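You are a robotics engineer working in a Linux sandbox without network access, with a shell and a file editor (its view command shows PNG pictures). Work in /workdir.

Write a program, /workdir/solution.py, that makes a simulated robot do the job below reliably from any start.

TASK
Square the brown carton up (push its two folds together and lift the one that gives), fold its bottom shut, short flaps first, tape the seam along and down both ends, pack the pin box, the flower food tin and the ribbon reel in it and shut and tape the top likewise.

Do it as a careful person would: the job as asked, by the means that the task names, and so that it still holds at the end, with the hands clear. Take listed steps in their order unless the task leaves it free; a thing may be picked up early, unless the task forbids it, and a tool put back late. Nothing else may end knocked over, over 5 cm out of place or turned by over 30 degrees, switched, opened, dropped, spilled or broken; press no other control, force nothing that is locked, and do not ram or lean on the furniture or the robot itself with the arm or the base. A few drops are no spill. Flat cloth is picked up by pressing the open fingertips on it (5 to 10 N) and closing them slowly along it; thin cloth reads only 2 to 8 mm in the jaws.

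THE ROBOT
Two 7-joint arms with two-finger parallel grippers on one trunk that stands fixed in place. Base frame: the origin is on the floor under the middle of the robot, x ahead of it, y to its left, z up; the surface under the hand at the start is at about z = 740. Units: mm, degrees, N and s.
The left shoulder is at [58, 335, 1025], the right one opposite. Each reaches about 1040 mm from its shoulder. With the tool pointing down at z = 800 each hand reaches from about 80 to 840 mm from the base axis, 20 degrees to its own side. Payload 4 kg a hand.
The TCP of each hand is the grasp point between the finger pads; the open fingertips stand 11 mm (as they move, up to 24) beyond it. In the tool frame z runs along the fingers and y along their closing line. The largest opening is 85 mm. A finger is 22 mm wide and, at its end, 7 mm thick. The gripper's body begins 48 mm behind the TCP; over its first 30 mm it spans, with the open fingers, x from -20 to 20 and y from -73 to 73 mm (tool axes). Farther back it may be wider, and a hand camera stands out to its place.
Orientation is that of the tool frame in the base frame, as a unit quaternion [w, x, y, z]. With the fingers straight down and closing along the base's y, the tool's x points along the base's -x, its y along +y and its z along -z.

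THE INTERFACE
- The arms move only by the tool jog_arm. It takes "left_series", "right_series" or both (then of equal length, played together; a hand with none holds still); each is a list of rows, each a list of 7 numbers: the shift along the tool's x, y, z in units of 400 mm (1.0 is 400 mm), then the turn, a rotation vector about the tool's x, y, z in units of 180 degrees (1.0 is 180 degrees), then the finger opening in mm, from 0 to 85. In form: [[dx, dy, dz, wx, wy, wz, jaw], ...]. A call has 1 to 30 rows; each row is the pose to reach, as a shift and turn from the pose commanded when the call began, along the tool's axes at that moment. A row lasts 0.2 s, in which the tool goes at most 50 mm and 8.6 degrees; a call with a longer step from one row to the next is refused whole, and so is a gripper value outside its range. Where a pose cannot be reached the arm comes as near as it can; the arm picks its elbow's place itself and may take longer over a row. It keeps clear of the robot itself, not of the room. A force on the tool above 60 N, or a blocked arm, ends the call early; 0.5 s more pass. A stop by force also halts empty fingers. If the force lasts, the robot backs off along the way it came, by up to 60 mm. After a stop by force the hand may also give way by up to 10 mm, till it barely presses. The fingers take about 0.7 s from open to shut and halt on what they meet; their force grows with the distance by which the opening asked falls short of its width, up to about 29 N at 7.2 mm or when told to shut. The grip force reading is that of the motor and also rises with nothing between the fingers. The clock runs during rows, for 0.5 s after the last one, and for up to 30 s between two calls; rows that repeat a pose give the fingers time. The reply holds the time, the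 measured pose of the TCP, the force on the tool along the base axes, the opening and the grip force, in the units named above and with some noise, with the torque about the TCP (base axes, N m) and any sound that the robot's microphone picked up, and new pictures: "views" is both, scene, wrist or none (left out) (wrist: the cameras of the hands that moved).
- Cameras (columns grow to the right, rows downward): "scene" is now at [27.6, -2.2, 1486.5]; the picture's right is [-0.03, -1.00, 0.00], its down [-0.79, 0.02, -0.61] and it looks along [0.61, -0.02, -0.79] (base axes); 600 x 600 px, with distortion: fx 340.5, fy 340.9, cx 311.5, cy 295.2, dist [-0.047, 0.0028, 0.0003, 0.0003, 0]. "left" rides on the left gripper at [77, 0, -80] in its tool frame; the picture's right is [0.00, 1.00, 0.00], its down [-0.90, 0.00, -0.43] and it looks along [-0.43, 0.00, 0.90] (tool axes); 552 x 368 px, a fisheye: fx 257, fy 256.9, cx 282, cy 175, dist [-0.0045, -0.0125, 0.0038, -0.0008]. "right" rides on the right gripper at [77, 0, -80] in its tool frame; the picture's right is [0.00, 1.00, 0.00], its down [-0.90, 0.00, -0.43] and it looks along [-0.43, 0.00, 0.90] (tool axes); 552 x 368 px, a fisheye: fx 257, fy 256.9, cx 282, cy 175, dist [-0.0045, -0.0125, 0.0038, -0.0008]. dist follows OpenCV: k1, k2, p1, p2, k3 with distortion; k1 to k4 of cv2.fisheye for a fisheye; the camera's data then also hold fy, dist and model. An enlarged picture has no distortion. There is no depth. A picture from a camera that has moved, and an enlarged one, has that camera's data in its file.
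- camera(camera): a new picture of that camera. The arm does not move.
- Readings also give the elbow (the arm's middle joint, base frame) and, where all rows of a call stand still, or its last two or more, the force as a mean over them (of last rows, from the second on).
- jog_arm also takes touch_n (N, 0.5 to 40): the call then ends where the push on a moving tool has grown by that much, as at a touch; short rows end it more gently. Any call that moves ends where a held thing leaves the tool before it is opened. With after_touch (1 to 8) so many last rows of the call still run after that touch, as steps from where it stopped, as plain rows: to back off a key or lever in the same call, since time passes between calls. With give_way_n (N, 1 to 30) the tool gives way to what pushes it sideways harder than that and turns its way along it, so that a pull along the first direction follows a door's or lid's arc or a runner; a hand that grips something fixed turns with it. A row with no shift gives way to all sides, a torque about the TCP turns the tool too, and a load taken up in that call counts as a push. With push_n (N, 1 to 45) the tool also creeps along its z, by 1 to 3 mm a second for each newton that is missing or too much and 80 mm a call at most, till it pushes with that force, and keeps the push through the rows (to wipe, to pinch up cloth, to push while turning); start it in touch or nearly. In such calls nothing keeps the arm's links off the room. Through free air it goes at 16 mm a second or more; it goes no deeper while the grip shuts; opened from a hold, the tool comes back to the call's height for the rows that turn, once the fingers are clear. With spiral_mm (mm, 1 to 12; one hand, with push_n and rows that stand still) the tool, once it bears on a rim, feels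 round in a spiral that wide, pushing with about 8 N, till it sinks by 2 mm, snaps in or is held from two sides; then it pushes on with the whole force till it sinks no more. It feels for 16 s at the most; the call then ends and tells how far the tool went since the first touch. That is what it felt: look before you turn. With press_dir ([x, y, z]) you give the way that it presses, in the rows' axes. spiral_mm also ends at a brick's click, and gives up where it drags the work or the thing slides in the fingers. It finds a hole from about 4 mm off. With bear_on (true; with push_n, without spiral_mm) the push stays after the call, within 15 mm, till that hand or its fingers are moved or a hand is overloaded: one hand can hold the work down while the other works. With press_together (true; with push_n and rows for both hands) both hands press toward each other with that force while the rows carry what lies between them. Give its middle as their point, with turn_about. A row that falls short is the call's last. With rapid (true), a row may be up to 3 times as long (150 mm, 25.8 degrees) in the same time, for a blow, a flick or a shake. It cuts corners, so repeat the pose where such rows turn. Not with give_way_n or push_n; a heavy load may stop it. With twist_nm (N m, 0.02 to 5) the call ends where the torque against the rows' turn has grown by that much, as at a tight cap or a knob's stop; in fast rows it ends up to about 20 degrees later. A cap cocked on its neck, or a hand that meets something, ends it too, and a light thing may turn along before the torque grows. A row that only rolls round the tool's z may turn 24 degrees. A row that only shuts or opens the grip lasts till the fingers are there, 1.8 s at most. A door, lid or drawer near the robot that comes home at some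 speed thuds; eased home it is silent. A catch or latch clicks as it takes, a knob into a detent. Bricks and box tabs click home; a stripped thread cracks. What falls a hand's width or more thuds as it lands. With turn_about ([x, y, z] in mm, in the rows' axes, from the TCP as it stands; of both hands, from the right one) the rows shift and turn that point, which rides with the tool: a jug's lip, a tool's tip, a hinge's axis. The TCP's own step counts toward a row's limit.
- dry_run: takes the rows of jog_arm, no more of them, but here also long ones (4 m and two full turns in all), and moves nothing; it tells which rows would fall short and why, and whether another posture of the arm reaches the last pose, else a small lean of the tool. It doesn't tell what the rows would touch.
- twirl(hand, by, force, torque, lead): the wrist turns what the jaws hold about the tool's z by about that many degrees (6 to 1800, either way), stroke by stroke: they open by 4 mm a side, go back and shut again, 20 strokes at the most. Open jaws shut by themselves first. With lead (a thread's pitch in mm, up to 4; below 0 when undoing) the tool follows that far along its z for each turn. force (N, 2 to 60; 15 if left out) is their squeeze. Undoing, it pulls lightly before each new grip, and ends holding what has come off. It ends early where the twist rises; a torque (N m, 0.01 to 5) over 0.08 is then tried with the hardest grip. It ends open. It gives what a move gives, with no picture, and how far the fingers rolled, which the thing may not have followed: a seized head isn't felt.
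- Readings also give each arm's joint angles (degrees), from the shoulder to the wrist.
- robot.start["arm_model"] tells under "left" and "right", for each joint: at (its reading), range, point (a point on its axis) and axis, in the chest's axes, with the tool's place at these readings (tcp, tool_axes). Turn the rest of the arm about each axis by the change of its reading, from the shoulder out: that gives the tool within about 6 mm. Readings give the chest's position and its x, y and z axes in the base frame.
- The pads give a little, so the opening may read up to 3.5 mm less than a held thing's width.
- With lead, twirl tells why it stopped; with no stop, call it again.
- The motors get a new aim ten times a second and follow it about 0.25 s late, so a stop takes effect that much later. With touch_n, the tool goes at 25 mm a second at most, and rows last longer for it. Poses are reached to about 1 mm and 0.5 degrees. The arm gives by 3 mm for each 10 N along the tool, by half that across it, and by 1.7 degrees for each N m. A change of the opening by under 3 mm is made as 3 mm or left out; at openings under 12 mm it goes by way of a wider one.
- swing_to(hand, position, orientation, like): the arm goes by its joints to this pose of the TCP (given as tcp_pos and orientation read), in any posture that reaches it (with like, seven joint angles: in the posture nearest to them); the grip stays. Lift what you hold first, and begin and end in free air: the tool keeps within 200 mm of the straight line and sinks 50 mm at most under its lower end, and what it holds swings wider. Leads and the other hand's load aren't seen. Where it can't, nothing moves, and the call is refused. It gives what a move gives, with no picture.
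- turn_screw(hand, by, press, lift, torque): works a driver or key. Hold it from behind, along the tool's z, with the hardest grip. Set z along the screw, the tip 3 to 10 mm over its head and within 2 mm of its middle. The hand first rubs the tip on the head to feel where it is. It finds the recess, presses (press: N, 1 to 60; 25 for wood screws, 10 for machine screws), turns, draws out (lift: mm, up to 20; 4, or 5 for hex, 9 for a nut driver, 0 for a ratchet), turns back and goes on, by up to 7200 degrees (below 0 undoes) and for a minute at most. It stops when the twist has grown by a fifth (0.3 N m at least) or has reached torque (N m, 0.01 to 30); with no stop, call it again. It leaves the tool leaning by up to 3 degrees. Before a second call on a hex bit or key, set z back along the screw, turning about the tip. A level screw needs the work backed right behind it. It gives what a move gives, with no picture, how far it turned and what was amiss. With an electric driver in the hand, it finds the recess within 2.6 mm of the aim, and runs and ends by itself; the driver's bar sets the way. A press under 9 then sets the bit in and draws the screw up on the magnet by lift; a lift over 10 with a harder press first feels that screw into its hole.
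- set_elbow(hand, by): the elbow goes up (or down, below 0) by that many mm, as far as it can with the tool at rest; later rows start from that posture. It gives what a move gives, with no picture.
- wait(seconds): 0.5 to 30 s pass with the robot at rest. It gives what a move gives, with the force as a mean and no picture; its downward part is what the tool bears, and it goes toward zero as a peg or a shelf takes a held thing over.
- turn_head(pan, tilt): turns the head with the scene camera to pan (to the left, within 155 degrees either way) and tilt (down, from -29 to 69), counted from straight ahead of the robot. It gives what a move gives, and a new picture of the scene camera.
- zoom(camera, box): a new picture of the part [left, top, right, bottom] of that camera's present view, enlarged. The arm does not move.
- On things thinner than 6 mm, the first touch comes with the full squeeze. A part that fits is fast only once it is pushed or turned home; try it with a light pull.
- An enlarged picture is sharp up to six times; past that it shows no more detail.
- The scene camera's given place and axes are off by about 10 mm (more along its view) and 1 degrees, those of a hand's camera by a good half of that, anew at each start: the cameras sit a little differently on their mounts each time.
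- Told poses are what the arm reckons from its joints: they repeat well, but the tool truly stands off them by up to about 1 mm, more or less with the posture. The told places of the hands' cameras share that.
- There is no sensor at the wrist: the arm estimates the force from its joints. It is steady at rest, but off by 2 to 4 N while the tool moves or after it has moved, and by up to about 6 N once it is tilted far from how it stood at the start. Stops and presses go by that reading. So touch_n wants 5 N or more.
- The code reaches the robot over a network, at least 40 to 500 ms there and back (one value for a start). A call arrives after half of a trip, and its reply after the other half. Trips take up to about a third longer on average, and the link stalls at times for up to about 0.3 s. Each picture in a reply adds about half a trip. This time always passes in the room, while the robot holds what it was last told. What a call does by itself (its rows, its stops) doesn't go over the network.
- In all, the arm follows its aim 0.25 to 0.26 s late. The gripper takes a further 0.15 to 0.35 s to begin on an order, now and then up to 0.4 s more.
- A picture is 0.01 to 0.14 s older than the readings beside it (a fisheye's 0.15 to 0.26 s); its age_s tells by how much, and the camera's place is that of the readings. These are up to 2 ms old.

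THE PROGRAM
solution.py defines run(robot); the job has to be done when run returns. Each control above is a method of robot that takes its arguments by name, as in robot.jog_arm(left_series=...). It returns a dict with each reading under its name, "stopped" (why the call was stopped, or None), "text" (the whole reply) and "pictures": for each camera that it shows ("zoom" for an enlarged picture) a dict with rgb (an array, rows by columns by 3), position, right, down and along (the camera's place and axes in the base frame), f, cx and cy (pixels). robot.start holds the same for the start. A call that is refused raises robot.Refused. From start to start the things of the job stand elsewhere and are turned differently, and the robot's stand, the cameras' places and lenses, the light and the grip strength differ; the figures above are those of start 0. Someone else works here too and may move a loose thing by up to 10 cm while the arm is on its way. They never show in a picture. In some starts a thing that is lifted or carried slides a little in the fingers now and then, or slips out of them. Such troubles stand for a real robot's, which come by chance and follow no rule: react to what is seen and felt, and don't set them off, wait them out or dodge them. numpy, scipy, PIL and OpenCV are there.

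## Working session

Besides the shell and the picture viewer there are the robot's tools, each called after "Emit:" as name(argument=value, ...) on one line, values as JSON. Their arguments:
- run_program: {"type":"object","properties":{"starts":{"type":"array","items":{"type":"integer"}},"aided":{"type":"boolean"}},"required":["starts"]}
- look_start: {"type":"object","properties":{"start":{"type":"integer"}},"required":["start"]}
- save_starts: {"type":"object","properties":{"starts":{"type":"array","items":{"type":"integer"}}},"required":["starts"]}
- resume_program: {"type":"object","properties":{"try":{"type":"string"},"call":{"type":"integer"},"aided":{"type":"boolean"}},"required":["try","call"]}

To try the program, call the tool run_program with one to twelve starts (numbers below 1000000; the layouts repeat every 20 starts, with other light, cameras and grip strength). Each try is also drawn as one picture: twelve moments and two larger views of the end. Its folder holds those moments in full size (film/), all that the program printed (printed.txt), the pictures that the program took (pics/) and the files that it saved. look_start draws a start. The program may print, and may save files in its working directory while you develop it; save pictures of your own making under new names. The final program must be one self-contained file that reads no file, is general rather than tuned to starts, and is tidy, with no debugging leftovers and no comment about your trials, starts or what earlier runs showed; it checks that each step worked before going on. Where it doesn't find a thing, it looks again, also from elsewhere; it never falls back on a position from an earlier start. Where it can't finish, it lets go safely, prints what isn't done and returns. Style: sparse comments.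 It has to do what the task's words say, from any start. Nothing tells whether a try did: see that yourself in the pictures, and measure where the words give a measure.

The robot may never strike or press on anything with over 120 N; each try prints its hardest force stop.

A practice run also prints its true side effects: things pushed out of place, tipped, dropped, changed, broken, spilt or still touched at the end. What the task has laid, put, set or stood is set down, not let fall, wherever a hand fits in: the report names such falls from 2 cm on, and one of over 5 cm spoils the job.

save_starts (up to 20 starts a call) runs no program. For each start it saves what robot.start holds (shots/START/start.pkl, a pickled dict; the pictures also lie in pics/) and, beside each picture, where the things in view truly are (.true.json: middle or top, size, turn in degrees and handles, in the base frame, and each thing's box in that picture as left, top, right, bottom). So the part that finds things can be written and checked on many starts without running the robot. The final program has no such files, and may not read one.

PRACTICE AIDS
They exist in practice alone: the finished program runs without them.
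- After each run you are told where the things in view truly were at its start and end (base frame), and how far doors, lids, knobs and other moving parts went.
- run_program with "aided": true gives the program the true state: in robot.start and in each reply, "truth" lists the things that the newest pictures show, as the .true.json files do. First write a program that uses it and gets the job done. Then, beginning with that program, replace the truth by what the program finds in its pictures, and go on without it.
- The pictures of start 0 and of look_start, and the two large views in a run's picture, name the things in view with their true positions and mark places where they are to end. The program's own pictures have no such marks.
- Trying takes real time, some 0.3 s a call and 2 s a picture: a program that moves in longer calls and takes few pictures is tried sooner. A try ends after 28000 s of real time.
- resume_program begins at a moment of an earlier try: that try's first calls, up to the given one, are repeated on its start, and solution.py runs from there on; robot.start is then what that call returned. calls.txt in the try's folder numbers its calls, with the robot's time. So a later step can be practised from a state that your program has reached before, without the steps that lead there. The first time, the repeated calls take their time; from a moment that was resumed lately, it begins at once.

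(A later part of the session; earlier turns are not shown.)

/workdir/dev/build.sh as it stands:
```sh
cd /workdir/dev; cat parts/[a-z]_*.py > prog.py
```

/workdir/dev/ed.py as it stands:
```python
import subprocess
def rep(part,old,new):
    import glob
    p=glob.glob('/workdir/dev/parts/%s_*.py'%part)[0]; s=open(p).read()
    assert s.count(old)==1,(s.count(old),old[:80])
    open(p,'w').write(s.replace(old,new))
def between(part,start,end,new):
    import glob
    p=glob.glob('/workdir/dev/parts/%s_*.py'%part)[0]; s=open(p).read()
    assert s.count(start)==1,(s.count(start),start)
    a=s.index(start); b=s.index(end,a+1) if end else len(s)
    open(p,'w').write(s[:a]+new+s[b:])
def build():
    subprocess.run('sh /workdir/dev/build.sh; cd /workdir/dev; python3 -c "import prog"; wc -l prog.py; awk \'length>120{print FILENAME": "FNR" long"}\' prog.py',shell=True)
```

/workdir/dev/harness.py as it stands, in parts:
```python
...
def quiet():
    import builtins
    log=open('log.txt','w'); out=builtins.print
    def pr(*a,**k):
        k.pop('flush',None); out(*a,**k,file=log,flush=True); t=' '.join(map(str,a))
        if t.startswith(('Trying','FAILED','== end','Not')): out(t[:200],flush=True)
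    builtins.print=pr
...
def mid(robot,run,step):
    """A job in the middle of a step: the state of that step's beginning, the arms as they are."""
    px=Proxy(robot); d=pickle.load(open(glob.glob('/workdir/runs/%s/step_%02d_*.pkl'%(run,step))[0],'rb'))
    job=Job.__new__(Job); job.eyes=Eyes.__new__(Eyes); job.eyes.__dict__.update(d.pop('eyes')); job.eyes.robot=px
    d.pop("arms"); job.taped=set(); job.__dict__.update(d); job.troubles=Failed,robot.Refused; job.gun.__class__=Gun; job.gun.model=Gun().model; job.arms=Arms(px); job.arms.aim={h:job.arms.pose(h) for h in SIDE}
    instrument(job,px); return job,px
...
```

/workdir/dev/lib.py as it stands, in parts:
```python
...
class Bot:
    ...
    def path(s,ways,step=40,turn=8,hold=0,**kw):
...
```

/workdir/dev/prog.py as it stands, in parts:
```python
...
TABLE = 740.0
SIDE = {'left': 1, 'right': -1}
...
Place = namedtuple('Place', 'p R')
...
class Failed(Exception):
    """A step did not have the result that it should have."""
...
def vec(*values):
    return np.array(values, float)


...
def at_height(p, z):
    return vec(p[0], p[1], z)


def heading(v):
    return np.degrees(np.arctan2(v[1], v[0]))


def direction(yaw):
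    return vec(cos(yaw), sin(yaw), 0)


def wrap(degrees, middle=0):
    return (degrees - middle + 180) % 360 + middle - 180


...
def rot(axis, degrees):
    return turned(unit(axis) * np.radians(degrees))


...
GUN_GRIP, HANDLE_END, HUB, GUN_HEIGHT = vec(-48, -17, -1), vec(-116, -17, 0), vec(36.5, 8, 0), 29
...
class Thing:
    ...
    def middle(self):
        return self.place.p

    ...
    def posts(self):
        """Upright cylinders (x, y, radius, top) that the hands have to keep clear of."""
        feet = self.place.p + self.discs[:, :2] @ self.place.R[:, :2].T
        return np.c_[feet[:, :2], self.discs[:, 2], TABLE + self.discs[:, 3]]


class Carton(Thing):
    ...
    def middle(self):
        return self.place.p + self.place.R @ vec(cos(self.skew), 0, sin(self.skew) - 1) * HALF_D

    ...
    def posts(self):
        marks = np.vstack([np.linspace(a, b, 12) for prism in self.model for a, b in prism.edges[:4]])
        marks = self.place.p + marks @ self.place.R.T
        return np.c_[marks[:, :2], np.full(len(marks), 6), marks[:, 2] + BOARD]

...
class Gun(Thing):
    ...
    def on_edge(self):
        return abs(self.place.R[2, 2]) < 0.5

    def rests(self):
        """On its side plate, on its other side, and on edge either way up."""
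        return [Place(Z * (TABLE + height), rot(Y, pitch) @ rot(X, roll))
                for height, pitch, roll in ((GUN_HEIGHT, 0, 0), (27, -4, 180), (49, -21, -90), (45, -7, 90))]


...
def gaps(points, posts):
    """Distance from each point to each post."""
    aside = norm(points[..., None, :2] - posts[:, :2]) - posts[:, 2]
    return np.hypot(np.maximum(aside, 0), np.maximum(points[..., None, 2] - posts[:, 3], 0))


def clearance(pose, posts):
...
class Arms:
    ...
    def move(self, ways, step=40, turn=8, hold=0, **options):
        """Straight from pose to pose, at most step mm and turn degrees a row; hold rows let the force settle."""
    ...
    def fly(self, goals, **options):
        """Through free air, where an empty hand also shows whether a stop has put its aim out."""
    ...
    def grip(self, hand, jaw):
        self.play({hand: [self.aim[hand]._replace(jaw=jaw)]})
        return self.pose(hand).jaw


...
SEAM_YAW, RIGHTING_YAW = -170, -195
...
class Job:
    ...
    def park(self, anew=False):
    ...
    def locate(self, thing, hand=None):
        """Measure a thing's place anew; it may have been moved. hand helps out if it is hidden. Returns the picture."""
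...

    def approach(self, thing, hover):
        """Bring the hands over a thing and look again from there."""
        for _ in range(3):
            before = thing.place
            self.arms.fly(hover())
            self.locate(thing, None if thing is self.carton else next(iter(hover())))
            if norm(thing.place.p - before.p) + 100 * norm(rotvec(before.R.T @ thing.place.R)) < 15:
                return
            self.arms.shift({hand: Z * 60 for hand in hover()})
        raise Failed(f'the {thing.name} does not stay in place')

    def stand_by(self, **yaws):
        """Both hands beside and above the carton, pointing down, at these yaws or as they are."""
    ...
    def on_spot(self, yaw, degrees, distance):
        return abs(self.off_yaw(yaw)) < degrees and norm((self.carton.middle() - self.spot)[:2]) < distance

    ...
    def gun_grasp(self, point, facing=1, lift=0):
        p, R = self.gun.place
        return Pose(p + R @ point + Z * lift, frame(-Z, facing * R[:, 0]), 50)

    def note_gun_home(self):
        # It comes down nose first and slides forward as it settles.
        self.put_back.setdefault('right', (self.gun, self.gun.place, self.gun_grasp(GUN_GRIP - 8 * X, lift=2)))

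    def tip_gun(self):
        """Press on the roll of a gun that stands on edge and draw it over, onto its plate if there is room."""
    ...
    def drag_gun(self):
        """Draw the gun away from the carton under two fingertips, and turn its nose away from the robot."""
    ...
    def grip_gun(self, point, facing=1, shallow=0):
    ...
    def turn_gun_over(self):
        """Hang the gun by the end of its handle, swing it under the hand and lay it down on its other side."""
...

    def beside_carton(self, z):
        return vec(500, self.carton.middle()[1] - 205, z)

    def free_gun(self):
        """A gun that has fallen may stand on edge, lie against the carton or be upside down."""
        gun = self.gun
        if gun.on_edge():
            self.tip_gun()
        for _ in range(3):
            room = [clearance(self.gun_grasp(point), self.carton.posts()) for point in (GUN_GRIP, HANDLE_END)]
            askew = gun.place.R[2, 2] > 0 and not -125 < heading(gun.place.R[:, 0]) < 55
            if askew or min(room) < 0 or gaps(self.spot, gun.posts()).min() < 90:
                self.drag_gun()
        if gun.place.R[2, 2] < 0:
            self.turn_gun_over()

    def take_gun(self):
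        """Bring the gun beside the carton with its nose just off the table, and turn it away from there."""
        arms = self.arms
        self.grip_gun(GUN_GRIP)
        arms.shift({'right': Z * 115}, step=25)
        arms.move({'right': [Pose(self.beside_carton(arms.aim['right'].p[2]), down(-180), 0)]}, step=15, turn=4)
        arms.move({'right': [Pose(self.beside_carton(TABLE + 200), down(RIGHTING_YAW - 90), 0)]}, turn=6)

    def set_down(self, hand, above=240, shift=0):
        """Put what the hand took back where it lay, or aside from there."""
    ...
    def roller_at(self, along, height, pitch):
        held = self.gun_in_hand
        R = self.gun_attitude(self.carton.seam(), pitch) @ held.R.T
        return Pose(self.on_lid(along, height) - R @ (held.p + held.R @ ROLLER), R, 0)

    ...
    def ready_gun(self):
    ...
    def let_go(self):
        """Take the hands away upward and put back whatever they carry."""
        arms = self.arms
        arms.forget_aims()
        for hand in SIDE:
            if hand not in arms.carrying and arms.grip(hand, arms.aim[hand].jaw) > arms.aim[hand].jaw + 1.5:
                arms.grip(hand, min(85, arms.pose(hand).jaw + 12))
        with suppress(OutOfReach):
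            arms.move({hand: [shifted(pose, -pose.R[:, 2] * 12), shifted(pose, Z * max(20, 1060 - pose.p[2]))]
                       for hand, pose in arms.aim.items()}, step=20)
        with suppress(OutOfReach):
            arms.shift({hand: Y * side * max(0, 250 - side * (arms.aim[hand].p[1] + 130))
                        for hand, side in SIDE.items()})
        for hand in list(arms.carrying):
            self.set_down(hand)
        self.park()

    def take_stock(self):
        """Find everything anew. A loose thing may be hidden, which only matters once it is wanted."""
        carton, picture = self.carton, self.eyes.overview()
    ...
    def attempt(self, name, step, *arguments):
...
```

```bash
cd /workdir; grep -n "DROP\|Trying\|!!" runs/077_start7/log.txt | tail -22 | cut -c1-260; grep -n "take_gun\|let_go\|set_down" runs/077_start7/moves.txt | tail -22 | cut -c1-330
```

```text
55:Trying cycle 1 ok None 197 s
59:Trying cycle 2 ok 9 70 s
61:Trying DROP z47 right_gun 1419 row 6/18 [ 500. -342. 1055.] -> ([555.0, -246.0, 769.0], -176.0, 0) carton (array([ 471., -104.,  861.]), 1)
62:   !! [661.9] ('dropped',) @ attempt:1693 > ready_gun:1535 > right_gun:1419 > move:625
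63:Trying to cycle: dropped
81:   !! [851.2] ('a pose is out of reach',) @ attempt:1693 > take_gun:1379 > move:625 > play:608
82:Trying to cycle: a pose is out of reach
84:   !! [853.9] ('a pose is out of reach',) @ attempt:1690 > let_go:1653 > move:625 > play:608
86:   !! [855.1] ('a pose is out of reach',) @ attempt:1690 > let_go:1656 > shift:658 > move:625 > play:608
88:   !! [856.3] ('a pose is out of reach',) @ attempt:1690 > let_go:1659 > set_down:1386 > fly:639 > move:625 > play:608
89:Trying to cycle: a pose is out of reach
91:   !! [859.0] ('a pose is out of reach',) @ attempt:1690 > let_go:1653 > move:625 > play:608
93:   !! [860.2] ('a pose is out of reach',) @ attempt:1690 > let_go:1656 > shift:658 > move:625 > play:608
95:   !! [861.4] ('a pose is out of reach',) @ attempt:1690 > let_go:1659 > set_down:1386 > fly:639 > move:625 > play:608
96:Trying to cycle: a pose is out of reach
98:   !! [863.9] ('a pose is out of reach',) @ attempt:1690 > let_go:1653 > move:625 > play:608
101:   !! [866.2] ('a pose is out of reach',) @ attempt:1690 > let_go:1659 > set_down:1386 > fly:639 > move:625 > play:608
102:Trying to cycle: a pose is out of reach
104:   !! [868.7] ('a pose is out of reach',) @ attempt:1690 > let_go:1653 > move:625 > play:608
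107:   !! [871.0] ('a pose is out of reach',) @ attempt:1690 > let_go:1659 > set_down:1386 > fly:639 > move:625 > play:608
108:Trying to cycle: a pose is out of reach
109:Trying cycle 3 FAILED None 243 s
195:[667.0] attempt:1690>let_go:1653 | l6 [520 -289 1060] F[-3.2 0.5 3.8] M[32 -27 30] w0.0 q[9 73 -94 67 59 42 18] | r6 [500 -342 1075] F[-1.1 -2.8 -3.3] M[53 -36 -7] w44.9 q[-79 82 -93 98 0 57 -97]
196:[670.2] attempt:1690>let_go:1656 | l11 [519 120 1059] F[-2.3 -1.3 3.2] M[52 -24 15] w0.0 q[-43 83 -114 94 46 63 36] | r11 [501 -380 1075] F[0. -2.6 -3. ] M[63 -10 6] w44.9 q[-81 82 -93 92 0 64 -96]
228:[841.4] take_gun:1377>grip_gun:1325 | r2 [627 -346 832] F[2.2 -0.5 -0.6] M[10 34 21] w50.2 q[-32 79 -92 75 80 95 166]
229:[845.0] take_gun:1377>grip_gun:1326 | r13 [627 -346 767] F[1.4 -0.5 -0.7] M[10 9 12] w50.2 q[-33 84 -88 78 84 90 164]
231:[849.2] attempt:1693>take_gun:1378 | r5 [627 -346 882] F[1.8 -0.7 -3.9] M[35 -2 4] w22.1 q[-32 75 -94 73 77 98 167]
232:[851.2] attempt:1693>take_gun:1379 | r30 [616 -343 882] F[0.7 0.6 -3.9] M[23 -19 -11] w22.1 q[-29 87 -115 75 93 115 176] !! right hand out of reach, approached as far as the arm can: row 4 (row 4: joint 7 at its end (1 is at the shoulder); short by 2.0 mm and 3.0 degrees)
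233:[852.4] let_go:1650>grip:661 | l1 [474 165 1011] F[-1.6 0.9 0. ] M[-18 -26 -17] w0.0 q[-19 37 -70 86 35 81 -53]
234:[853.9] attempt:1690>let_go:1653 | l10 [474 166 1031] F[-1.1 1.2 -1.4] M[-7 -32 -27] w0.0 q[-19 36 -71 84 34 84 -52] | r10 [614 -342 922] F[-0.1 0.2 -5.2] M[17 -27 -9] w22.1 q[-28 83 -117 73 92 118 176] !! right hand out of reach, approached as far as the arm can: row 3 (row 3: joint 6, 7 at its end (1 is at the shoulder); s
235:[855.1] attempt:1690>let_go:1656 | l1 [474 166 1031] F[-1.4 1. -1.2] M[-5 -35 -27] w0.0 q[-19 36 -71 84 34 84 -52] | r1 [612 -350 921] F[1.8 0.7 -5. ] M[15 -10 -7] w22.1 q[-29 83 -117 74 92 117 175] !! right hand out of reach, approached as far as the arm can: row 1 (row 1: joint 6, 7 at its end (1 is at the shoulder); short
236:[856.3] set_down:1386>fly:639 | r21 [611 -350 921] F[1.2 0.3 -3.3] M[25 -16 -9] w22.1 q[-30 83 -117 74 91 117 175] !! right hand out of reach, approached as far as the arm can: row 1 (row 1: joint 6, 7 at its end (1 is at the shoulder); short by 9.0 mm and 7.0 degrees)
237:[857.5] let_go:1650>grip:661 | l1 [474 166 1031] F[-1.5 1.1 -1.3] M[-7 -35 -26] w0.0 q[-19 36 -71 84 34 84 -52]
238:[859.0] attempt:1690>let_go:1653 | l8 [474 166 1049] F[-0.5 0.5 -1. ] M[6 -18 -29] w0.0 q[-18 35 -71 81 33 87 -51] | r8 [609 -349 951] F[1.5 -1.5 -3.9] M[59 -2 1] w22.1 q[-29 80 -116 72 88 118 175] !! right hand out of reach, approached as far as the arm can: row 3 (row 3: joint 6, 7 at its end (1 is at the shoulder); short 
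239:[860.2] attempt:1690>let_go:1656 | l1 [474 166 1048] F[-0.6 0.6 -0.8] M[4 -20 -29] w0.0 q[-18 35 -71 81 33 87 -51] | r1 [607 -352 951] F[2.4 0.5 -3.7] M[1 11 2] w22.1 q[-30 80 -116 73 88 117 175] !! right hand out of reach, approached as far as the arm can: row 1 (row 1: joint 6, 7 at its end (1 is at the shoulder); short by
240:[861.4] set_down:1386>fly:639 | r21 [607 -353 951] F[0.6 1.1 -3.9] M[-7 -9 1] w22.1 q[-30 80 -116 73 88 117 175] !! right hand out of reach, approached as far as the arm can: row 1 (row 1: joint 6, 7 at its end (1 is at the shoulder); short by 9.0 mm and 7.0 degrees)
241:[862.5] let_go:1650>grip:661 | l1 [474 166 1048] F[-0.5 0.4 -0.9] M[6 -19 -30] w0.0 q[-18 35 -71 81 33 87 -51]
242:[863.9] attempt:1690>let_go:1653 | l6 [474 166 1062] F[-0.7 0.3 -0.2] M[-3 -23 -22] w0.0 q[-18 34 -71 79 32 89 -50] | r6 [604 -352 972] F[1.5 -0.7 -7.2] M[23 17 12] w22.1 q[-30 77 -116 71 86 118 176] !! right hand out of reach, approached as far as the arm can: row 2 (row 2: joint 6, 7 at its end (1 is at the shoulder); shor
243:[865.0] attempt:1690>let_go:1656 | l1 [474 165 1062] F[-0.7 0.1 -0.1] M[-1 -23 -22] w0.0 q[-18 34 -71 79 32 89 -50] | r1 [603 -360 971] F[1.4 -1.3 -3.9] M[48 9 15] w22.1 q[-31 77 -116 72 87 118 175] !! right hand out of reach, approached as far as the arm can: row 1 (row 1: joint 6, 7 at its end (1 is at the shoulder); short
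244:[866.2] set_down:1386>fly:639 | r21 [601 -360 971] F[0.6 -1.3 -3.6] M[51 -12 19] w22.1 q[-31 77 -116 73 86 118 175] !! right hand out of reach, approached as far as the arm can: row 1 (row 1: joint 6, 7 at its end (1 is at the shoulder); short by 8.0 mm and 7.0 degrees)
245:[867.3] let_go:1650>grip:661 | l1 [474 165 1062] F[-0.8 0.2 -0.2] M[-2 -24 -23] w0.0 q[-18 34 -71 79 32 89 -50]
246:[868.7] attempt:1690>let_go:1653 | l5 [473 166 1076] F[0. 1.2 0.5] M[-20 -13 -14] w0.0 q[-18 34 -72 77 32 91 -50] | r5 [600 -359 984] F[1.2 -1. -4.6] M[48 -6 -9] w22.1 q[-31 75 -116 72 85 118 175] !! right hand out of reach, approached as far as the arm can: row 2 (row 2: joint 6, 7 at its end (1 is at the shoulder); short b
247:[869.8] attempt:1690>let_go:1656 | l1 [473 166 1076] F[0.1 1.2 0.5] M[-19 -13 -14] w0.0 q[-18 34 -72 77 32 91 -50] | r1 [600 -364 984] F[1.3 0.5 -4.7] M[30 1 -9] w22.1 q[-32 75 -116 72 85 117 176] !! right hand out of reach, approached as far as the arm can: row 1 (row 1: joint 6, 7 at its end (1 is at the shoulder); short b
248:[871.0] set_down:1386>fly:639 | r21 [598 -363 984] F[1.1 0.5 -4.9] M[29 -12 -13] w22.1 q[-32 75 -116 72 84 117 175] !! right hand out of reach, approached as far as the arm can: row 1 (row 1: joint 6, 7 at its end (1 is at the shoulder); short by 8.0 mm and 7.0 degrees)
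```

```bash
cd /workdir/dev; python3 - <<'EOF'
from ed import *
rep('b','''        """On its side plate, on its other side, and on edge either way up."""
        return [Place(Z * (TABLE + height), rot(Y, pitch) @ rot(X, roll))
                for height, pitch, roll in ((GUN_HEIGHT, 0, 0), (27, -4, 180), (49, -21, -90), (45, -7, 90))]''',
'''        """On its side plate, on its other side, and on edge in three ways."""
        return [Place(Z * (TABLE + height), rot(Y, pitch) @ rot(X, roll)) for height, pitch, roll in (
            (GUN_HEIGHT, 0, 0), (27, -4, 180), (49, -21, -90), (87, 49, -90), (45, -7, 90))]''')
rep('f','''            self.locate(thing, None if thing is self.carton else next(iter(hover())))
            if norm''','''            if thing is self.carton:
                self.locate(thing)
            else:
                self.locate_under(thing, *hover())
            if norm''')
rep('f','''    def approach(self, thing, hover):''','''    def locate_under(self, thing, hand):
        """Measure a thing below a hand, which draws aside for a moment if it hides too much."""
        try:
            self.locate(thing, hand)
        except Failed:
            above = self.arms.aim[hand]
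            self.arms.shift({hand: Z * 90 + Y * SIDE[hand] * 170})
            self.locate(thing)
            self.arms.move({hand: [above]})

    def approach(self, thing, hover):''')
between('f','    def free_gun(self):','    def take_gun(self):','''    def free_gun(self):
        """A gun that has fallen may stand on edge, lie against the carton, or be upside down or askew."""
        gun = self.gun
        if gun.place.p[1] > self.carton.middle()[1]:
            raise Failed('the tape gun lies beyond the carton')
        if gun.on_edge():
            self.tip_gun()
        for _ in range(3):
            room = [clearance(self.gun_grasp(point), self.carton.posts()) for point in (GUN_GRIP, HANDLE_END)]
            if min(room) < 0 or gaps(self.spot, gun.posts()).min() < 90:
                self.drag_gun()
        if gun.place.R[2, 2] < 0:
            self.turn_gun_over()
        elif not -120 < heading(gun.place.R[:, 0]) < 55:
            self.swivel_gun()

''')
rep('f','''    def beside_carton(self, z):''','''    def swivel_gun(self):
        """Turn the gun on the table by its handle till its nose points away from the robot."""
        arms, gun, facing = self.arms, self.gun, np.sign(self.gun.place.R[0, 0])
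        self.grip_gun(GUN_GRIP, facing)
        arms.carrying.discard('right')
        start, yaw = gun.place, wrap(heading(gun.place.R[:, 0]), -20)
        shift, by, way = at_height(self.spot + vec(60, -265, 0) - start.p, 0), np.clip(yaw, -50, 30) - yaw, []
        for share in np.linspace(0, 1, 16):
            gun.place = Place(start.p + shift * min(1, 3 * share), rot(Z, by * share) @ start.R)
            way.append(self.gun_grasp(GUN_GRIP, facing, 2)._replace(jaw=0))
        arms.move({'right': way}, step=15, turn=5)
        arms.grip('right', 50)
        arms.shift({'right': Z * 130})

    def beside_carton(self, z):''')
rep('f','''        for hand in list(arms.carrying):
            self.set_down(hand)
        self.park()
''','''        try:
            for hand in list(arms.carrying):
                self.set_down(hand)
        finally:
            self.park()
''')
build()
EOF
cd /workdir; grep -n "DROP" runs/077_start{7,62,101,24}/log.txt | cut -c1-200; ls runs/077_start7 | head -20; tail -3 runs/077_start7/calls.txt | cut -c1-200
```

```text
1752 prog.py
runs/077_start7/log.txt:39:Trying DROP z28 take_gun 1380 row 17/18 [ 500. -339.  941.] -> ([481.0, -325.0, 769.0], -98.0, 0) carton (array([472., -92., 861.]), 18)
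runs/077_start7/log.txt:61:Trying DROP z47 right_gun 1419 row 6/18 [ 500. -342. 1055.] -> ([555.0, -246.0, 769.0], -176.0, 0) carton (array([ 471., -104.,  861.]), 1)
runs/077_start62/log.txt:35:Trying DROP z23 take_gun 1380 row 5/18 [ 500. -340.  912.] -> ([499.0, -404.0, 769.0], 10.0, 0) carton (array([ 510., -136.,  861.]), 10)
runs/077_start62/log.txt:48:Trying DROP z34 take_gun 1380 row 9/18 [ 500. -340.  924.] -> ([448.0, -368.0, 769.0], -45.0, 0) carton (array([ 502., -136.,  861.]), 12)
runs/077_start62/log.txt:61:Trying DROP z45 take_gun 1378 row 0/5 [ 483. -473.  861.] -> ([525.0, -463.0, 769.0], 3.0, 0) carton (array([ 502., -137.,  861.]), 12)
runs/077_start62/log.txt:76:Trying DROP z57 ready_gun 1537 row 3/4 [ 500. -341. 1195.] -> ([499.0, -345.0, 827.0], 173.0, 90) carton (array([ 490., -135.,  861.]), 15)
runs/077_start101/log.txt:38:Trying DROP z27 set_down 1386 row 13/15 [ 538. -506. 1010.] -> ([628.0, -519.0, 769.0], 30.0, 0) carton (array([ 493., -137.,  861.]), 10)
runs/077_start101/log.txt:61:Trying DROP z46 right_gun 1419 row 17/18 [ 535. -343. 1054.] -> ([523.0, -269.0, 769.0], -169.0, 0) carton (array([ 492., -137.,  861.]), 10)
runs/077_start24/log.txt:36:Trying DROP z25 right_gun 1419 row 8/18 [ 536. -341. 1055.] -> ([637.0, -295.0, 769.0], 141.0, 0) carton (array([504., -85., 861.]), 3)
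runs/077_start24/log.txt:60:Trying DROP z46 ready_gun 1537 row 2/4 [ 536. -340. 1195.] -> ([599.0, -413.0, 767.0], -167.0, 176) carton (array([ 506., -137.,  861.]), 10)
calls.txt
drop_28.jpg
drop_47.jpg
film
film.png
log.txt
moves.txt
pics
printed.txt
solution.py
step_00_1.4.pkl
step_01_30.0.pkl
step_02_38.2.pkl
step_03_169.5.pkl
step_04_199.3.pkl
step_05_234.0.pkl
step_06_285.9.pkl
v05_carton.jpg
v06_tape_gun.jpg
v07_pin_box.jpg
314 868.7 s jog_arm
315 869.8 s jog_arm
316 871.0 s jog_arm
```

```bash
cd /workdir; for s in 7 62 101; do t=$(grep "dropped',)" runs/077_start$s/log.txt | tail -1 | sed 's/.*!! \[\([0-9.]*\)\].*/\1/'); echo $s $t $(grep " $t s" runs/077_start$s/calls.txt | head -2); done
cat >> dev/harness.py <<'EOF'
def which(robot,runs):
    for r in runs:
        if any(abs(float(l.split()[1])-robot.start['time'])<.06 for l in open('/workdir/runs/%s/calls.txt'%r) if l[0].isdigit() and 'zoom' in l): return r
def recover(robot,run):
    quiet(); job,px=mid(robot,run,6); job.note_gun_home(); job.let_go(); job.take_stock()
    def cycle():
        job.free_gun()
        if not job.on_spot(SEAM_YAW,15,45): job.roll(0,direction(SEAM_YAW-90))
        job.take_gun(); job.ready_gun(); job.arms.fly({'right':job.roller_at(190,60,-50)}); job.arms.shift({'right':Z*60-Y*170}); job.set_down('right'); job.stand_by(left=90)
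    print('Trying result',job.attempt('cycle',cycle),px.t)
EOF
cat > solution.py <<'EOF'
import sys; sys.path.insert(0,'/workdir/dev')
from harness import *
def run(robot): recover(robot,which(robot,['077_start7','077_start62','077_start101']))
EOF
```

```text
7 661.9 243 661.9 s wait
62 581.1 259 581.1 s wait
101 521.4 213 521.4 s wait
```

Emit:
resume_program(try="077_start7", call=243, aided=true)

```text
start 7: the program crashed; ended at 662 s after 0 calls; force stops 0; side effects: none; picture: runs/078_start7/film.png
truly, at the start (base frame, mm): brown carton middle [461.0, -122.0, 742.0], turned -99.0 degrees; pin box middle [606.0, 139.0, 754.0], turned 51.0 degrees; brown carton inside top [417.0, -115.0, 813.0], turned -99.0 degrees; flower food tin middle [494.0, 133.0, 760.0], turned 37.0 degrees; ribbon reel middle [386.0, 126.0, 755.0], turned 124.0 degrees; brown carton back top flap middle [524.0, -274.0, 751.0], turned to 0.0 degrees (shut 90.0, open 0.0); brown carton back wall middle [438.0, -260.0, 751.0], turned to 178.0 degrees (shut 90.0, open 0.0); brown carton front top flap middle [546.0, -136.0, 742.0], turned to 0.0 degrees (shut 90.0, open 0.0); brown carton left top flap middle [547.0, -106.0, 748.0], turned to 0.0 degrees (shut 90.0, open 0.0); brown carton left wall middle [466.0, -93.0, 748.0], turned to 2.0 degrees (shut 90.0, open 0.0); brown carton back bottom flap middle [353.0, -246.0, 751.0], turned to 0.0 degrees (shut 90.0, open 0.0); brown carton front bottom flap middle [376.0, -108.0, 742.0], turned to 0.0 degrees (shut 90.0, open 0.0); brown carton left bottom flap middle [385.0, -79.0, 748.0], turned to 0.0 degrees (shut 90.0, open 0.0); red tape gun middle [554.0, -464.0, 769.0], turned 14.0 degrees; carton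 leaflet middle [787.0, -129.0, 873.0], turned -89.0 degrees
truly, at the end (base frame, mm): brown carton middle [472.0, -176.0, 861.0], turned 0.0 degrees; pin box middle [606.0, 139.0, 754.0], turned 51.0 degrees; brown carton inside top [471.0, -105.0, 906.0], turned 0.0 degrees; flower food tin middle [494.0, 133.0, 760.0], turned 37.0 degrees; ribbon reel middle [386.0, 126.0, 755.0], turned 124.0 degrees; brown carton front bottom flap middle [472.0, -150.0, 937.0], turned to 46.7 degrees (shut 90.0, open 0.0); brown carton right bottom flap middle [540.0, -103.0, 908.0], turned to 90.9 degrees (shut 90.0, open 0.0); red tape gun middle [555.0, -246.0, 769.0], turned -176.0 degrees; brown carton right wall middle [576.0, -104.0, 861.0], turned to 87.5 degrees (shut 90.0, open 0.0); brown carton left bottom flap middle [408.0, -106.0, 908.0], turned to 90.6 degrees (shut 90.0, open 0.0); brown carton front top flap middle [472.0, -176.0, 775.0], turned to 0.1 degrees (shut 90.0, open 0.0); brown carton back bottom flap middle [477.0, -58.0, 937.0], turned to 45.0 degrees (shut 90.0, open 0.0); brown carton left wall middle [372.0, -105.0, 861.0], turned to 87.5 degrees (shut 90.0, open 0.0); brown carton right top flap middle [576.0, -104.0, 779.0], turned to -0.0 degrees (shut 90.0, open 0.0); brown carton back wall middle [477.0, -33.0, 861.0], turned to 92.5 degrees (shut 90.0, open 0.0); brown carton left top flap middle [372.0, -105.0, 779.0], turned to 0.0 degrees (shut 90.0, open 0.0)
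truly, parts that move: brown carton back top flap turns from 90 (shut) to 0 (open) degrees: 0 at the start, 0 to 1.2 on the way, 0.6 at the end; brown carton back wall turns from 90 (shut) to 0 (open) degrees: 178 at the start, 45 to 178 on the way, 92.5 at the end; brown carton front top flap turns from 90 (shut) to 0 (open) degrees: 0 at the start, 0 to 1.9 on the way, 0.1 at the end; brown carton left top flap turns from 90 (shut) to 0 (open) degrees: 0 at the start, 0 to 0 on the way, 0 at the end; brown carton left wall turns from 90 (shut) to 0 (open) degrees: 2 at the start, 2 to 135 on the way, 87.5 at the end; brown carton back bottom flap turns from 90 (shut) to 0 (open) degrees: 0 at the start, 0 to 89 on the way, 45 at the end; brown carton front bottom flap turns from 90 (shut) to 0 (open) degrees: 0 at the start, 0 to 90.4 on the way, 46.7 at the end; brown carton left bottom flap turns from 90 (shut) to 0 (open) degrees: 0 at the start, 0 to 150.5 on the way, 90.6 at the end
Traceback (most recent call last):
  File "solution.py", line 3, in run
    def run(robot): recover(robot,which(robot,['077_start7','077_start62','077_start101']))
  File "/workdir/dev/harness.py", line 231, in recover
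    quiet(); job,px=mid(robot,run,6); job.note_gun_home(); job.let_go(); job.take_stock()
  File "/workdir/dev/harness.py", line 157, in mid
    px=Proxy(robot); d=pickle.load(open(glob.glob('/workdir/runs/%s/step_%02d_*.pkl'%(run,step))[0],'rb'))
IndexError: list index out of range
```

```bash
cd /workdir; sed -i "s/if l\[0\].isdigit() and 'zoom' in l/if l[0].isdigit() and 'wait' in l/" dev/harness.py
```

```text
(no output)
```

Emit:
resume_program(try="077_start7", call=243, aided=true)

```text
start 7: the program ran to its end; ended at 1369 s after 235 calls; force stops 0; side effects: tape gun is still touched; picture: runs/079_start7/film.png
truly, at the start (base frame, mm): brown carton middle [461.0, -122.0, 742.0], turned -99.0 degrees; pin box middle [606.0, 139.0, 754.0], turned 51.0 degrees; brown carton inside top [417.0, -115.0, 813.0], turned -99.0 degrees; flower food tin middle [494.0, 133.0, 760.0], turned 37.0 degrees; ribbon reel middle [386.0, 126.0, 755.0], turned 124.0 degrees; brown carton back top flap middle [524.0, -274.0, 751.0], turned to 0.0 degrees (shut 90.0, open 0.0); brown carton back wall middle [438.0, -260.0, 751.0], turned to 178.0 degrees (shut 90.0, open 0.0); brown carton front top flap middle [546.0, -136.0, 742.0], turned to 0.0 degrees (shut 90.0, open 0.0); brown carton left top flap middle [547.0, -106.0, 748.0], turned to 0.0 degrees (shut 90.0, open 0.0); brown carton left wall middle [466.0, -93.0, 748.0], turned to 2.0 degrees (shut 90.0, open 0.0); brown carton back bottom flap middle [353.0, -246.0, 751.0], turned to 0.0 degrees (shut 90.0, open 0.0); brown carton front bottom flap middle [376.0, -108.0, 742.0], turned to 0.0 degrees (shut 90.0, open 0.0); brown carton left bottom flap middle [385.0, -79.0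, 748.0], turned to 0.0 degrees (shut 90.0, open 0.0); red tape gun middle [554.0, -464.0, 769.0], turned 14.0 degrees; carton leaflet middle [787.0, -129.0, 873.0], turned -89.0 degrees
truly, at the end (base frame, mm): brown carton middle [470.0, -177.0, 861.0], turned 2.0 degrees; pin box middle [606.0, 139.0, 754.0], turned 51.0 degrees; brown carton inside top [468.0, -106.0, 906.0], turned 2.0 degrees; flower food tin middle [494.0, 133.0, 760.0], turned 37.0 degrees; ribbon reel middle [386.0, 126.0, 755.0], turned 124.0 degrees; red tape gun middle [274.0, -109.0, 1109.0], turned 1.0 degrees; brown carton back bottom flap middle [473.0, -59.0, 937.0], turned to 44.8 degrees (shut 90.0, open 0.0); brown carton back wall middle [472.0, -34.0, 861.0], turned to 92.6 degrees (shut 90.0, open 0.0); brown carton right bottom flap middle [537.0, -102.0, 908.0], turned to 90.7 degrees (shut 90.0, open 0.0); brown carton left bottom flap middle [405.0, -109.0, 908.0], turned to 90.5 degrees (shut 90.0, open 0.0); brown carton left wall middle [369.0, -108.0, 861.0], turned to 87.4 degrees (shut 90.0, open 0.0); brown carton back top flap middle [472.0, -34.0, 775.0], turned to 0.6 degrees (shut 90.0, open 0.0); brown carton front bottom flap middle [469.0, -151.0, 937.0], turned to 46.8 degrees (shut 90.0, open 0.0); brown carton right top flap middle [573.0, -103.0, 779.0], turned to -0.0 degrees (shut 90.0, open 0.0); carton leaflet middle [759.0, -74.0, 873.0], turned -100.0 degrees; brown carton left top flap middle [369.0, -108.0, 779.0], turned to 0.0 degrees (shut 90.0, open 0.0)
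truly, parts that move: brown carton back top flap turns from 90 (shut) to 0 (open) degrees: 0 at the start, 0 to 0.7 on the way, 0.6 at the end; brown carton back wall turns from 90 (shut) to 0 (open) degrees: 178 at the start, 92.5 to 178 on the way, 92.6 at the end; brown carton front top flap turns from 90 (shut) to 0 (open) degrees: 0 at the start, 0 to 1.3 on the way, 1.3 at the end; brown carton left top flap turns from 90 (shut) to 0 (open) degrees: 0 at the start, 0 to 0 on the way, 0 at the end; brown carton left wall turns from 90 (shut) to 0 (open) degrees: 2 at the start, 2 to 87.5 on the way, 87.4 at the end; brown carton back bottom flap turns from 90 (shut) to 0 (open) degrees: 0 at the start, 0 to 45 on the way, 44.8 at the end; brown carton front bottom flap turns from 90 (shut) to 0 (open) degrees: 0 at the start, 0 to 46.9 on the way, 46.8 at the end; brown carton left bottom flap turns from 90 (shut) to 0 (open) degrees: 0 at the start, 0 to 90.6 on the way, 90.5 at the end
Trying to cycle: a pose is out of reach
Trying to cycle: a pose is out of reach
Trying to cycle: a pose is out of reach
Trying to cycle: a pose is out of reach
Trying to cycle: a pose is out of reach
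Trying to cycle: a pose is out of reach
Trying result False 1368.7
```

Emit:
resume_program(try="077_start62", call=259, aided=true)

```text
start 62: the program ran to its end; ended at 1316 s after 270 calls; force stops 0; side effects: none; picture: runs/080_start62/film.png
truly, at the start (base frame, mm): brown carton middle [565.0, -100.0, 742.0], turned -99.0 degrees; pin box middle [640.0, 122.0, 754.0], turned 135.0 degrees; brown carton inside top [521.0, -94.0, 813.0], turned -99.0 degrees; flower food tin middle [490.0, 106.0, 760.0], turned -126.0 degrees; ribbon reel middle [401.0, 127.0, 755.0], turned 130.0 degrees; brown carton back wall middle [544.0, -239.0, 751.0], turned to 178.0 degrees (shut 90.0, open 0.0); brown carton back bottom flap middle [459.0, -226.0, 751.0], turned to 0.0 degrees (shut 90.0, open 0.0); brown carton front bottom flap middle [480.0, -88.0, 742.0], turned to 0.0 degrees (shut 90.0, open 0.0); brown carton back top flap middle [630.0, -252.0, 751.0], turned to 0.0 degrees (shut 90.0, open 0.0); brown carton left bottom flap middle [488.0, -58.0, 748.0], turned to 0.0 degrees (shut 90.0, open 0.0); brown carton left wall middle [570.0, -71.0, 748.0], turned to 2.0 degrees (shut 90.0, open 0.0); brown carton front top flap middle [650.0, -113.0, 742.0], turned to 0.0 degrees (shut 90.0, open 0.0); brown carton left top flap middle [651.0, -83.0, 748.0], turned to 0.0 degrees (shut 90.0, open 0.0); carton leaflet middle [836.0, -218.0, 873.0], turned -86.0 degrees; red tape gun middle [535.0, -480.0, 769.0], turned 8.0 degrees
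truly, at the end (base frame, mm): brown carton middle [509.0, -204.0, 861.0], turned 15.0 degrees; pin box middle [640.0, 122.0, 754.0], turned 135.0 degrees; brown carton inside top [490.0, -135.0, 906.0], turned 15.0 degrees; flower food tin middle [490.0, 106.0, 760.0], turned -126.0 degrees; ribbon reel middle [401.0, 127.0, 755.0], turned 130.0 degrees; brown carton back bottom flap middle [484.0, -88.0, 938.0], turned to 44.1 degrees (shut 90.0, open 0.0); brown carton back wall middle [477.0, -64.0, 861.0], turned to 92.8 degrees (shut 90.0, open 0.0); red rose middle [624.0, -666.0, 754.0], turned -63.0 degrees; red rose middle [624.0, -746.0, 754.0], turned -63.0 degrees; orange napkin middle [424.0, -713.0, 760.0], its own corners [[450.0, -739.0, 745.0], [498.0, -779.0, 751.0], [360.0, -737.0, 753.0], [356.0, -645.0, 744.0]], 16% lying open; square dish middle [432.0, -710.0, 755.0], turned -90.0 degrees; brown carton right bottom flap middle [557.0, -115.0, 908.0], turned to 90.7 degrees (shut 90.0, open 0.0); brown carton back top flap middle [478.0, -64.0, 775.0], turned to 0.7 degrees (shut 90.0, open 0.0); brown carton left bottom flap middle [430.0, -153.0, 909.0], turned to 88.5 degrees (shut 90.0, open 0.0); brown carton front bottom flap middle [502.0, -180.0, 938.0], turned to 44.6 degrees (shut 90.0, open 0.0); brown carton left wall middle [395.0, -161.0, 861.0], turned to 87.2 degrees (shut 90.0, open 0.0)
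truly, parts that move: brown carton back wall turns from 90 (shut) to 0 (open) degrees: 178 at the start, 45 to 178 on the way, 92.8 at the end; brown carton back bottom flap turns from 90 (shut) to 0 (open) degrees: 0 at the start, 0 to 88.9 on the way, 44.1 at the end; brown carton front bottom flap turns from 90 (shut) to 0 (open) degrees: 0 at the start, 0 to 90.3 on the way, 44.6 at the end; brown carton back top flap turns from 90 (shut) to 0 (open) degrees: 0 at the start, -0.4 to 0.7 on the way, 0.7 at the end; brown carton left bottom flap turns from 90 (shut) to 0 (open) degrees: 0 at the start, 0 to 146.3 on the way, 88.5 at the end; brown carton left wall turns from 90 (shut) to 0 (open) degrees: 2 at the start, 2 to 135 on the way, 87.2 at the end; brown carton front top flap turns from 90 (shut) to 0 (open) degrees: 0 at the start, 0 to 1.6 on the way, 1.4 at the end; brown carton left top flap turns from 90 (shut) to 0 (open) degrees: 0 at the start, 0 to 0 on the way, -0 at the end
Trying to cycle: the tape gun is not where it was
Trying to cycle: the tape gun is not where it was
Trying to cycle: the tape gun is not where it was
Trying to cycle: the tape gun is not where it was
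Trying to cycle: the tape gun is not where it was
Trying to cycle: the tape gun is not where it was
Trying result False 1313.1
```

Emit:
resume_program(try="077_start101", call=213, aided=true)

```text
start 101: the program ran to its end; ended at 647 s after 51 calls; force stops 0; side effects: none; picture: runs/081_start101/film.png
truly, at the start (base frame, mm): brown carton middle [632.0, -116.0, 742.0], turned -107.0 degrees; pin box middle [611.0, 165.0, 754.0], turned 25.0 degrees; brown carton inside top [589.0, -103.0, 813.0], turned -107.0 degrees; flower food tin middle [639.0, 52.0, 760.0], turned -78.0 degrees; ribbon reel middle [517.0, 134.0, 755.0], turned 102.0 degrees; brown carton back bottom flap middle [509.0, -225.0, 751.0], turned to 0.0 degrees (shut 90.0, open 0.0); brown carton back wall middle [591.0, -250.0, 751.0], turned to 178.0 degrees (shut 90.0, open 0.0); red tape gun middle [583.0, -467.0, 769.0], turned 24.0 degrees; brown carton back top flap middle [674.0, -275.0, 751.0], turned to 0.0 degrees (shut 90.0, open 0.0); brown carton front bottom flap middle [549.0, -91.0, 742.0], turned to 0.0 degrees (shut 90.0, open 0.0); brown carton left bottom flap middle [562.0, -64.0, 748.0], turned to 0.0 degrees (shut 90.0, open 0.0); brown carton left wall middle [641.0, -87.0, 748.0], turned to 2.0 degrees (shut 90.0, open 0.0); brown carton front top flap middle [715.0, -141.0, 742.0], turned to 0.0 degrees (shut 90.0, open 0.0); brown carton left top flap middle [719.0, -111.0, 748.0], turned to 0.0 degrees (shut 90.0, open 0.0)
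truly, at the end (base frame, mm): brown carton middle [505.0, -207.0, 861.0], turned 10.0 degrees; pin box middle [611.0, 165.0, 754.0], turned 25.0 degrees; brown carton inside top [492.0, -136.0, 906.0], turned 10.0 degrees; flower food tin middle [639.0, 52.0, 760.0], turned -78.0 degrees; ribbon reel middle [517.0, 134.0, 755.0], turned 102.0 degrees; brown carton front bottom flap middle [501.0, -185.0, 940.0], turned to 38.1 degrees (shut 90.0, open 0.0); brown carton back bottom flap middle [484.0, -89.0, 939.0], turned to 42.0 degrees (shut 90.0, open 0.0); brown carton back wall middle [479.0, -65.0, 861.0], turned to 90.2 degrees (shut 90.0, open 0.0); red tape gun middle [578.0, -476.0, 769.0], turned 22.0 degrees; brown carton left bottom flap middle [427.0, -148.0, 911.0], turned to 85.7 degrees (shut 90.0, open 0.0); brown carton right bottom flap middle [557.0, -124.0, 904.0], turned to 97.4 degrees (shut 90.0, open 0.0); brown carton right wall middle [592.0, -118.0, 861.0], turned to 89.8 degrees (shut 90.0, open 0.0); brown carton back top flap middle [479.0, -66.0, 775.0], turned to 1.3 degrees (shut 90.0, open 0.0); brown carton left wall middle [392.0, -154.0, 861.0], turned to 89.8 degrees (shut 90.0, open 0.0); brown carton front top flap middle [505.0, -206.0, 775.0], turned to 1.4 degrees (shut 90.0, open 0.0); brown carton right top flap middle [592.0, -118.0, 779.0], turned to -0.0 degrees (shut 90.0, open 0.0)
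truly, parts that move: brown carton back bottom flap turns from 90 (shut) to 0 (open) degrees: 0 at the start, 0 to 87.1 on the way, 42 at the end; brown carton back wall turns from 90 (shut) to 0 (open) degrees: 178 at the start, 45 to 178 on the way, 90.2 at the end; brown carton back top flap turns from 90 (shut) to 0 (open) degrees: 0 at the start, -0.3 to 1.3 on the way, 1.3 at the end; brown carton front bottom flap turns from 90 (shut) to 0 (open) degrees: 0 at the start, 0 to 90.2 on the way, 38.1 at the end; brown carton left bottom flap turns from 90 (shut) to 0 (open) degrees: 0 at the start, 0 to 139.7 on the way, 85.7 at the end; brown carton left wall turns from 90 (shut) to 0 (open) degrees: 2 at the start, 2 to 135 on the way, 89.8 at the end; brown carton front top flap turns from 90 (shut) to 0 (open) degrees: 0 at the start, 0 to 1.4 on the way, 1.4 at the end; brown carton left top flap turns from 90 (shut) to 0 (open) degrees: 0 at the start, 0 to 0 on the way, 0 at the end
Trying result True 647.0
```

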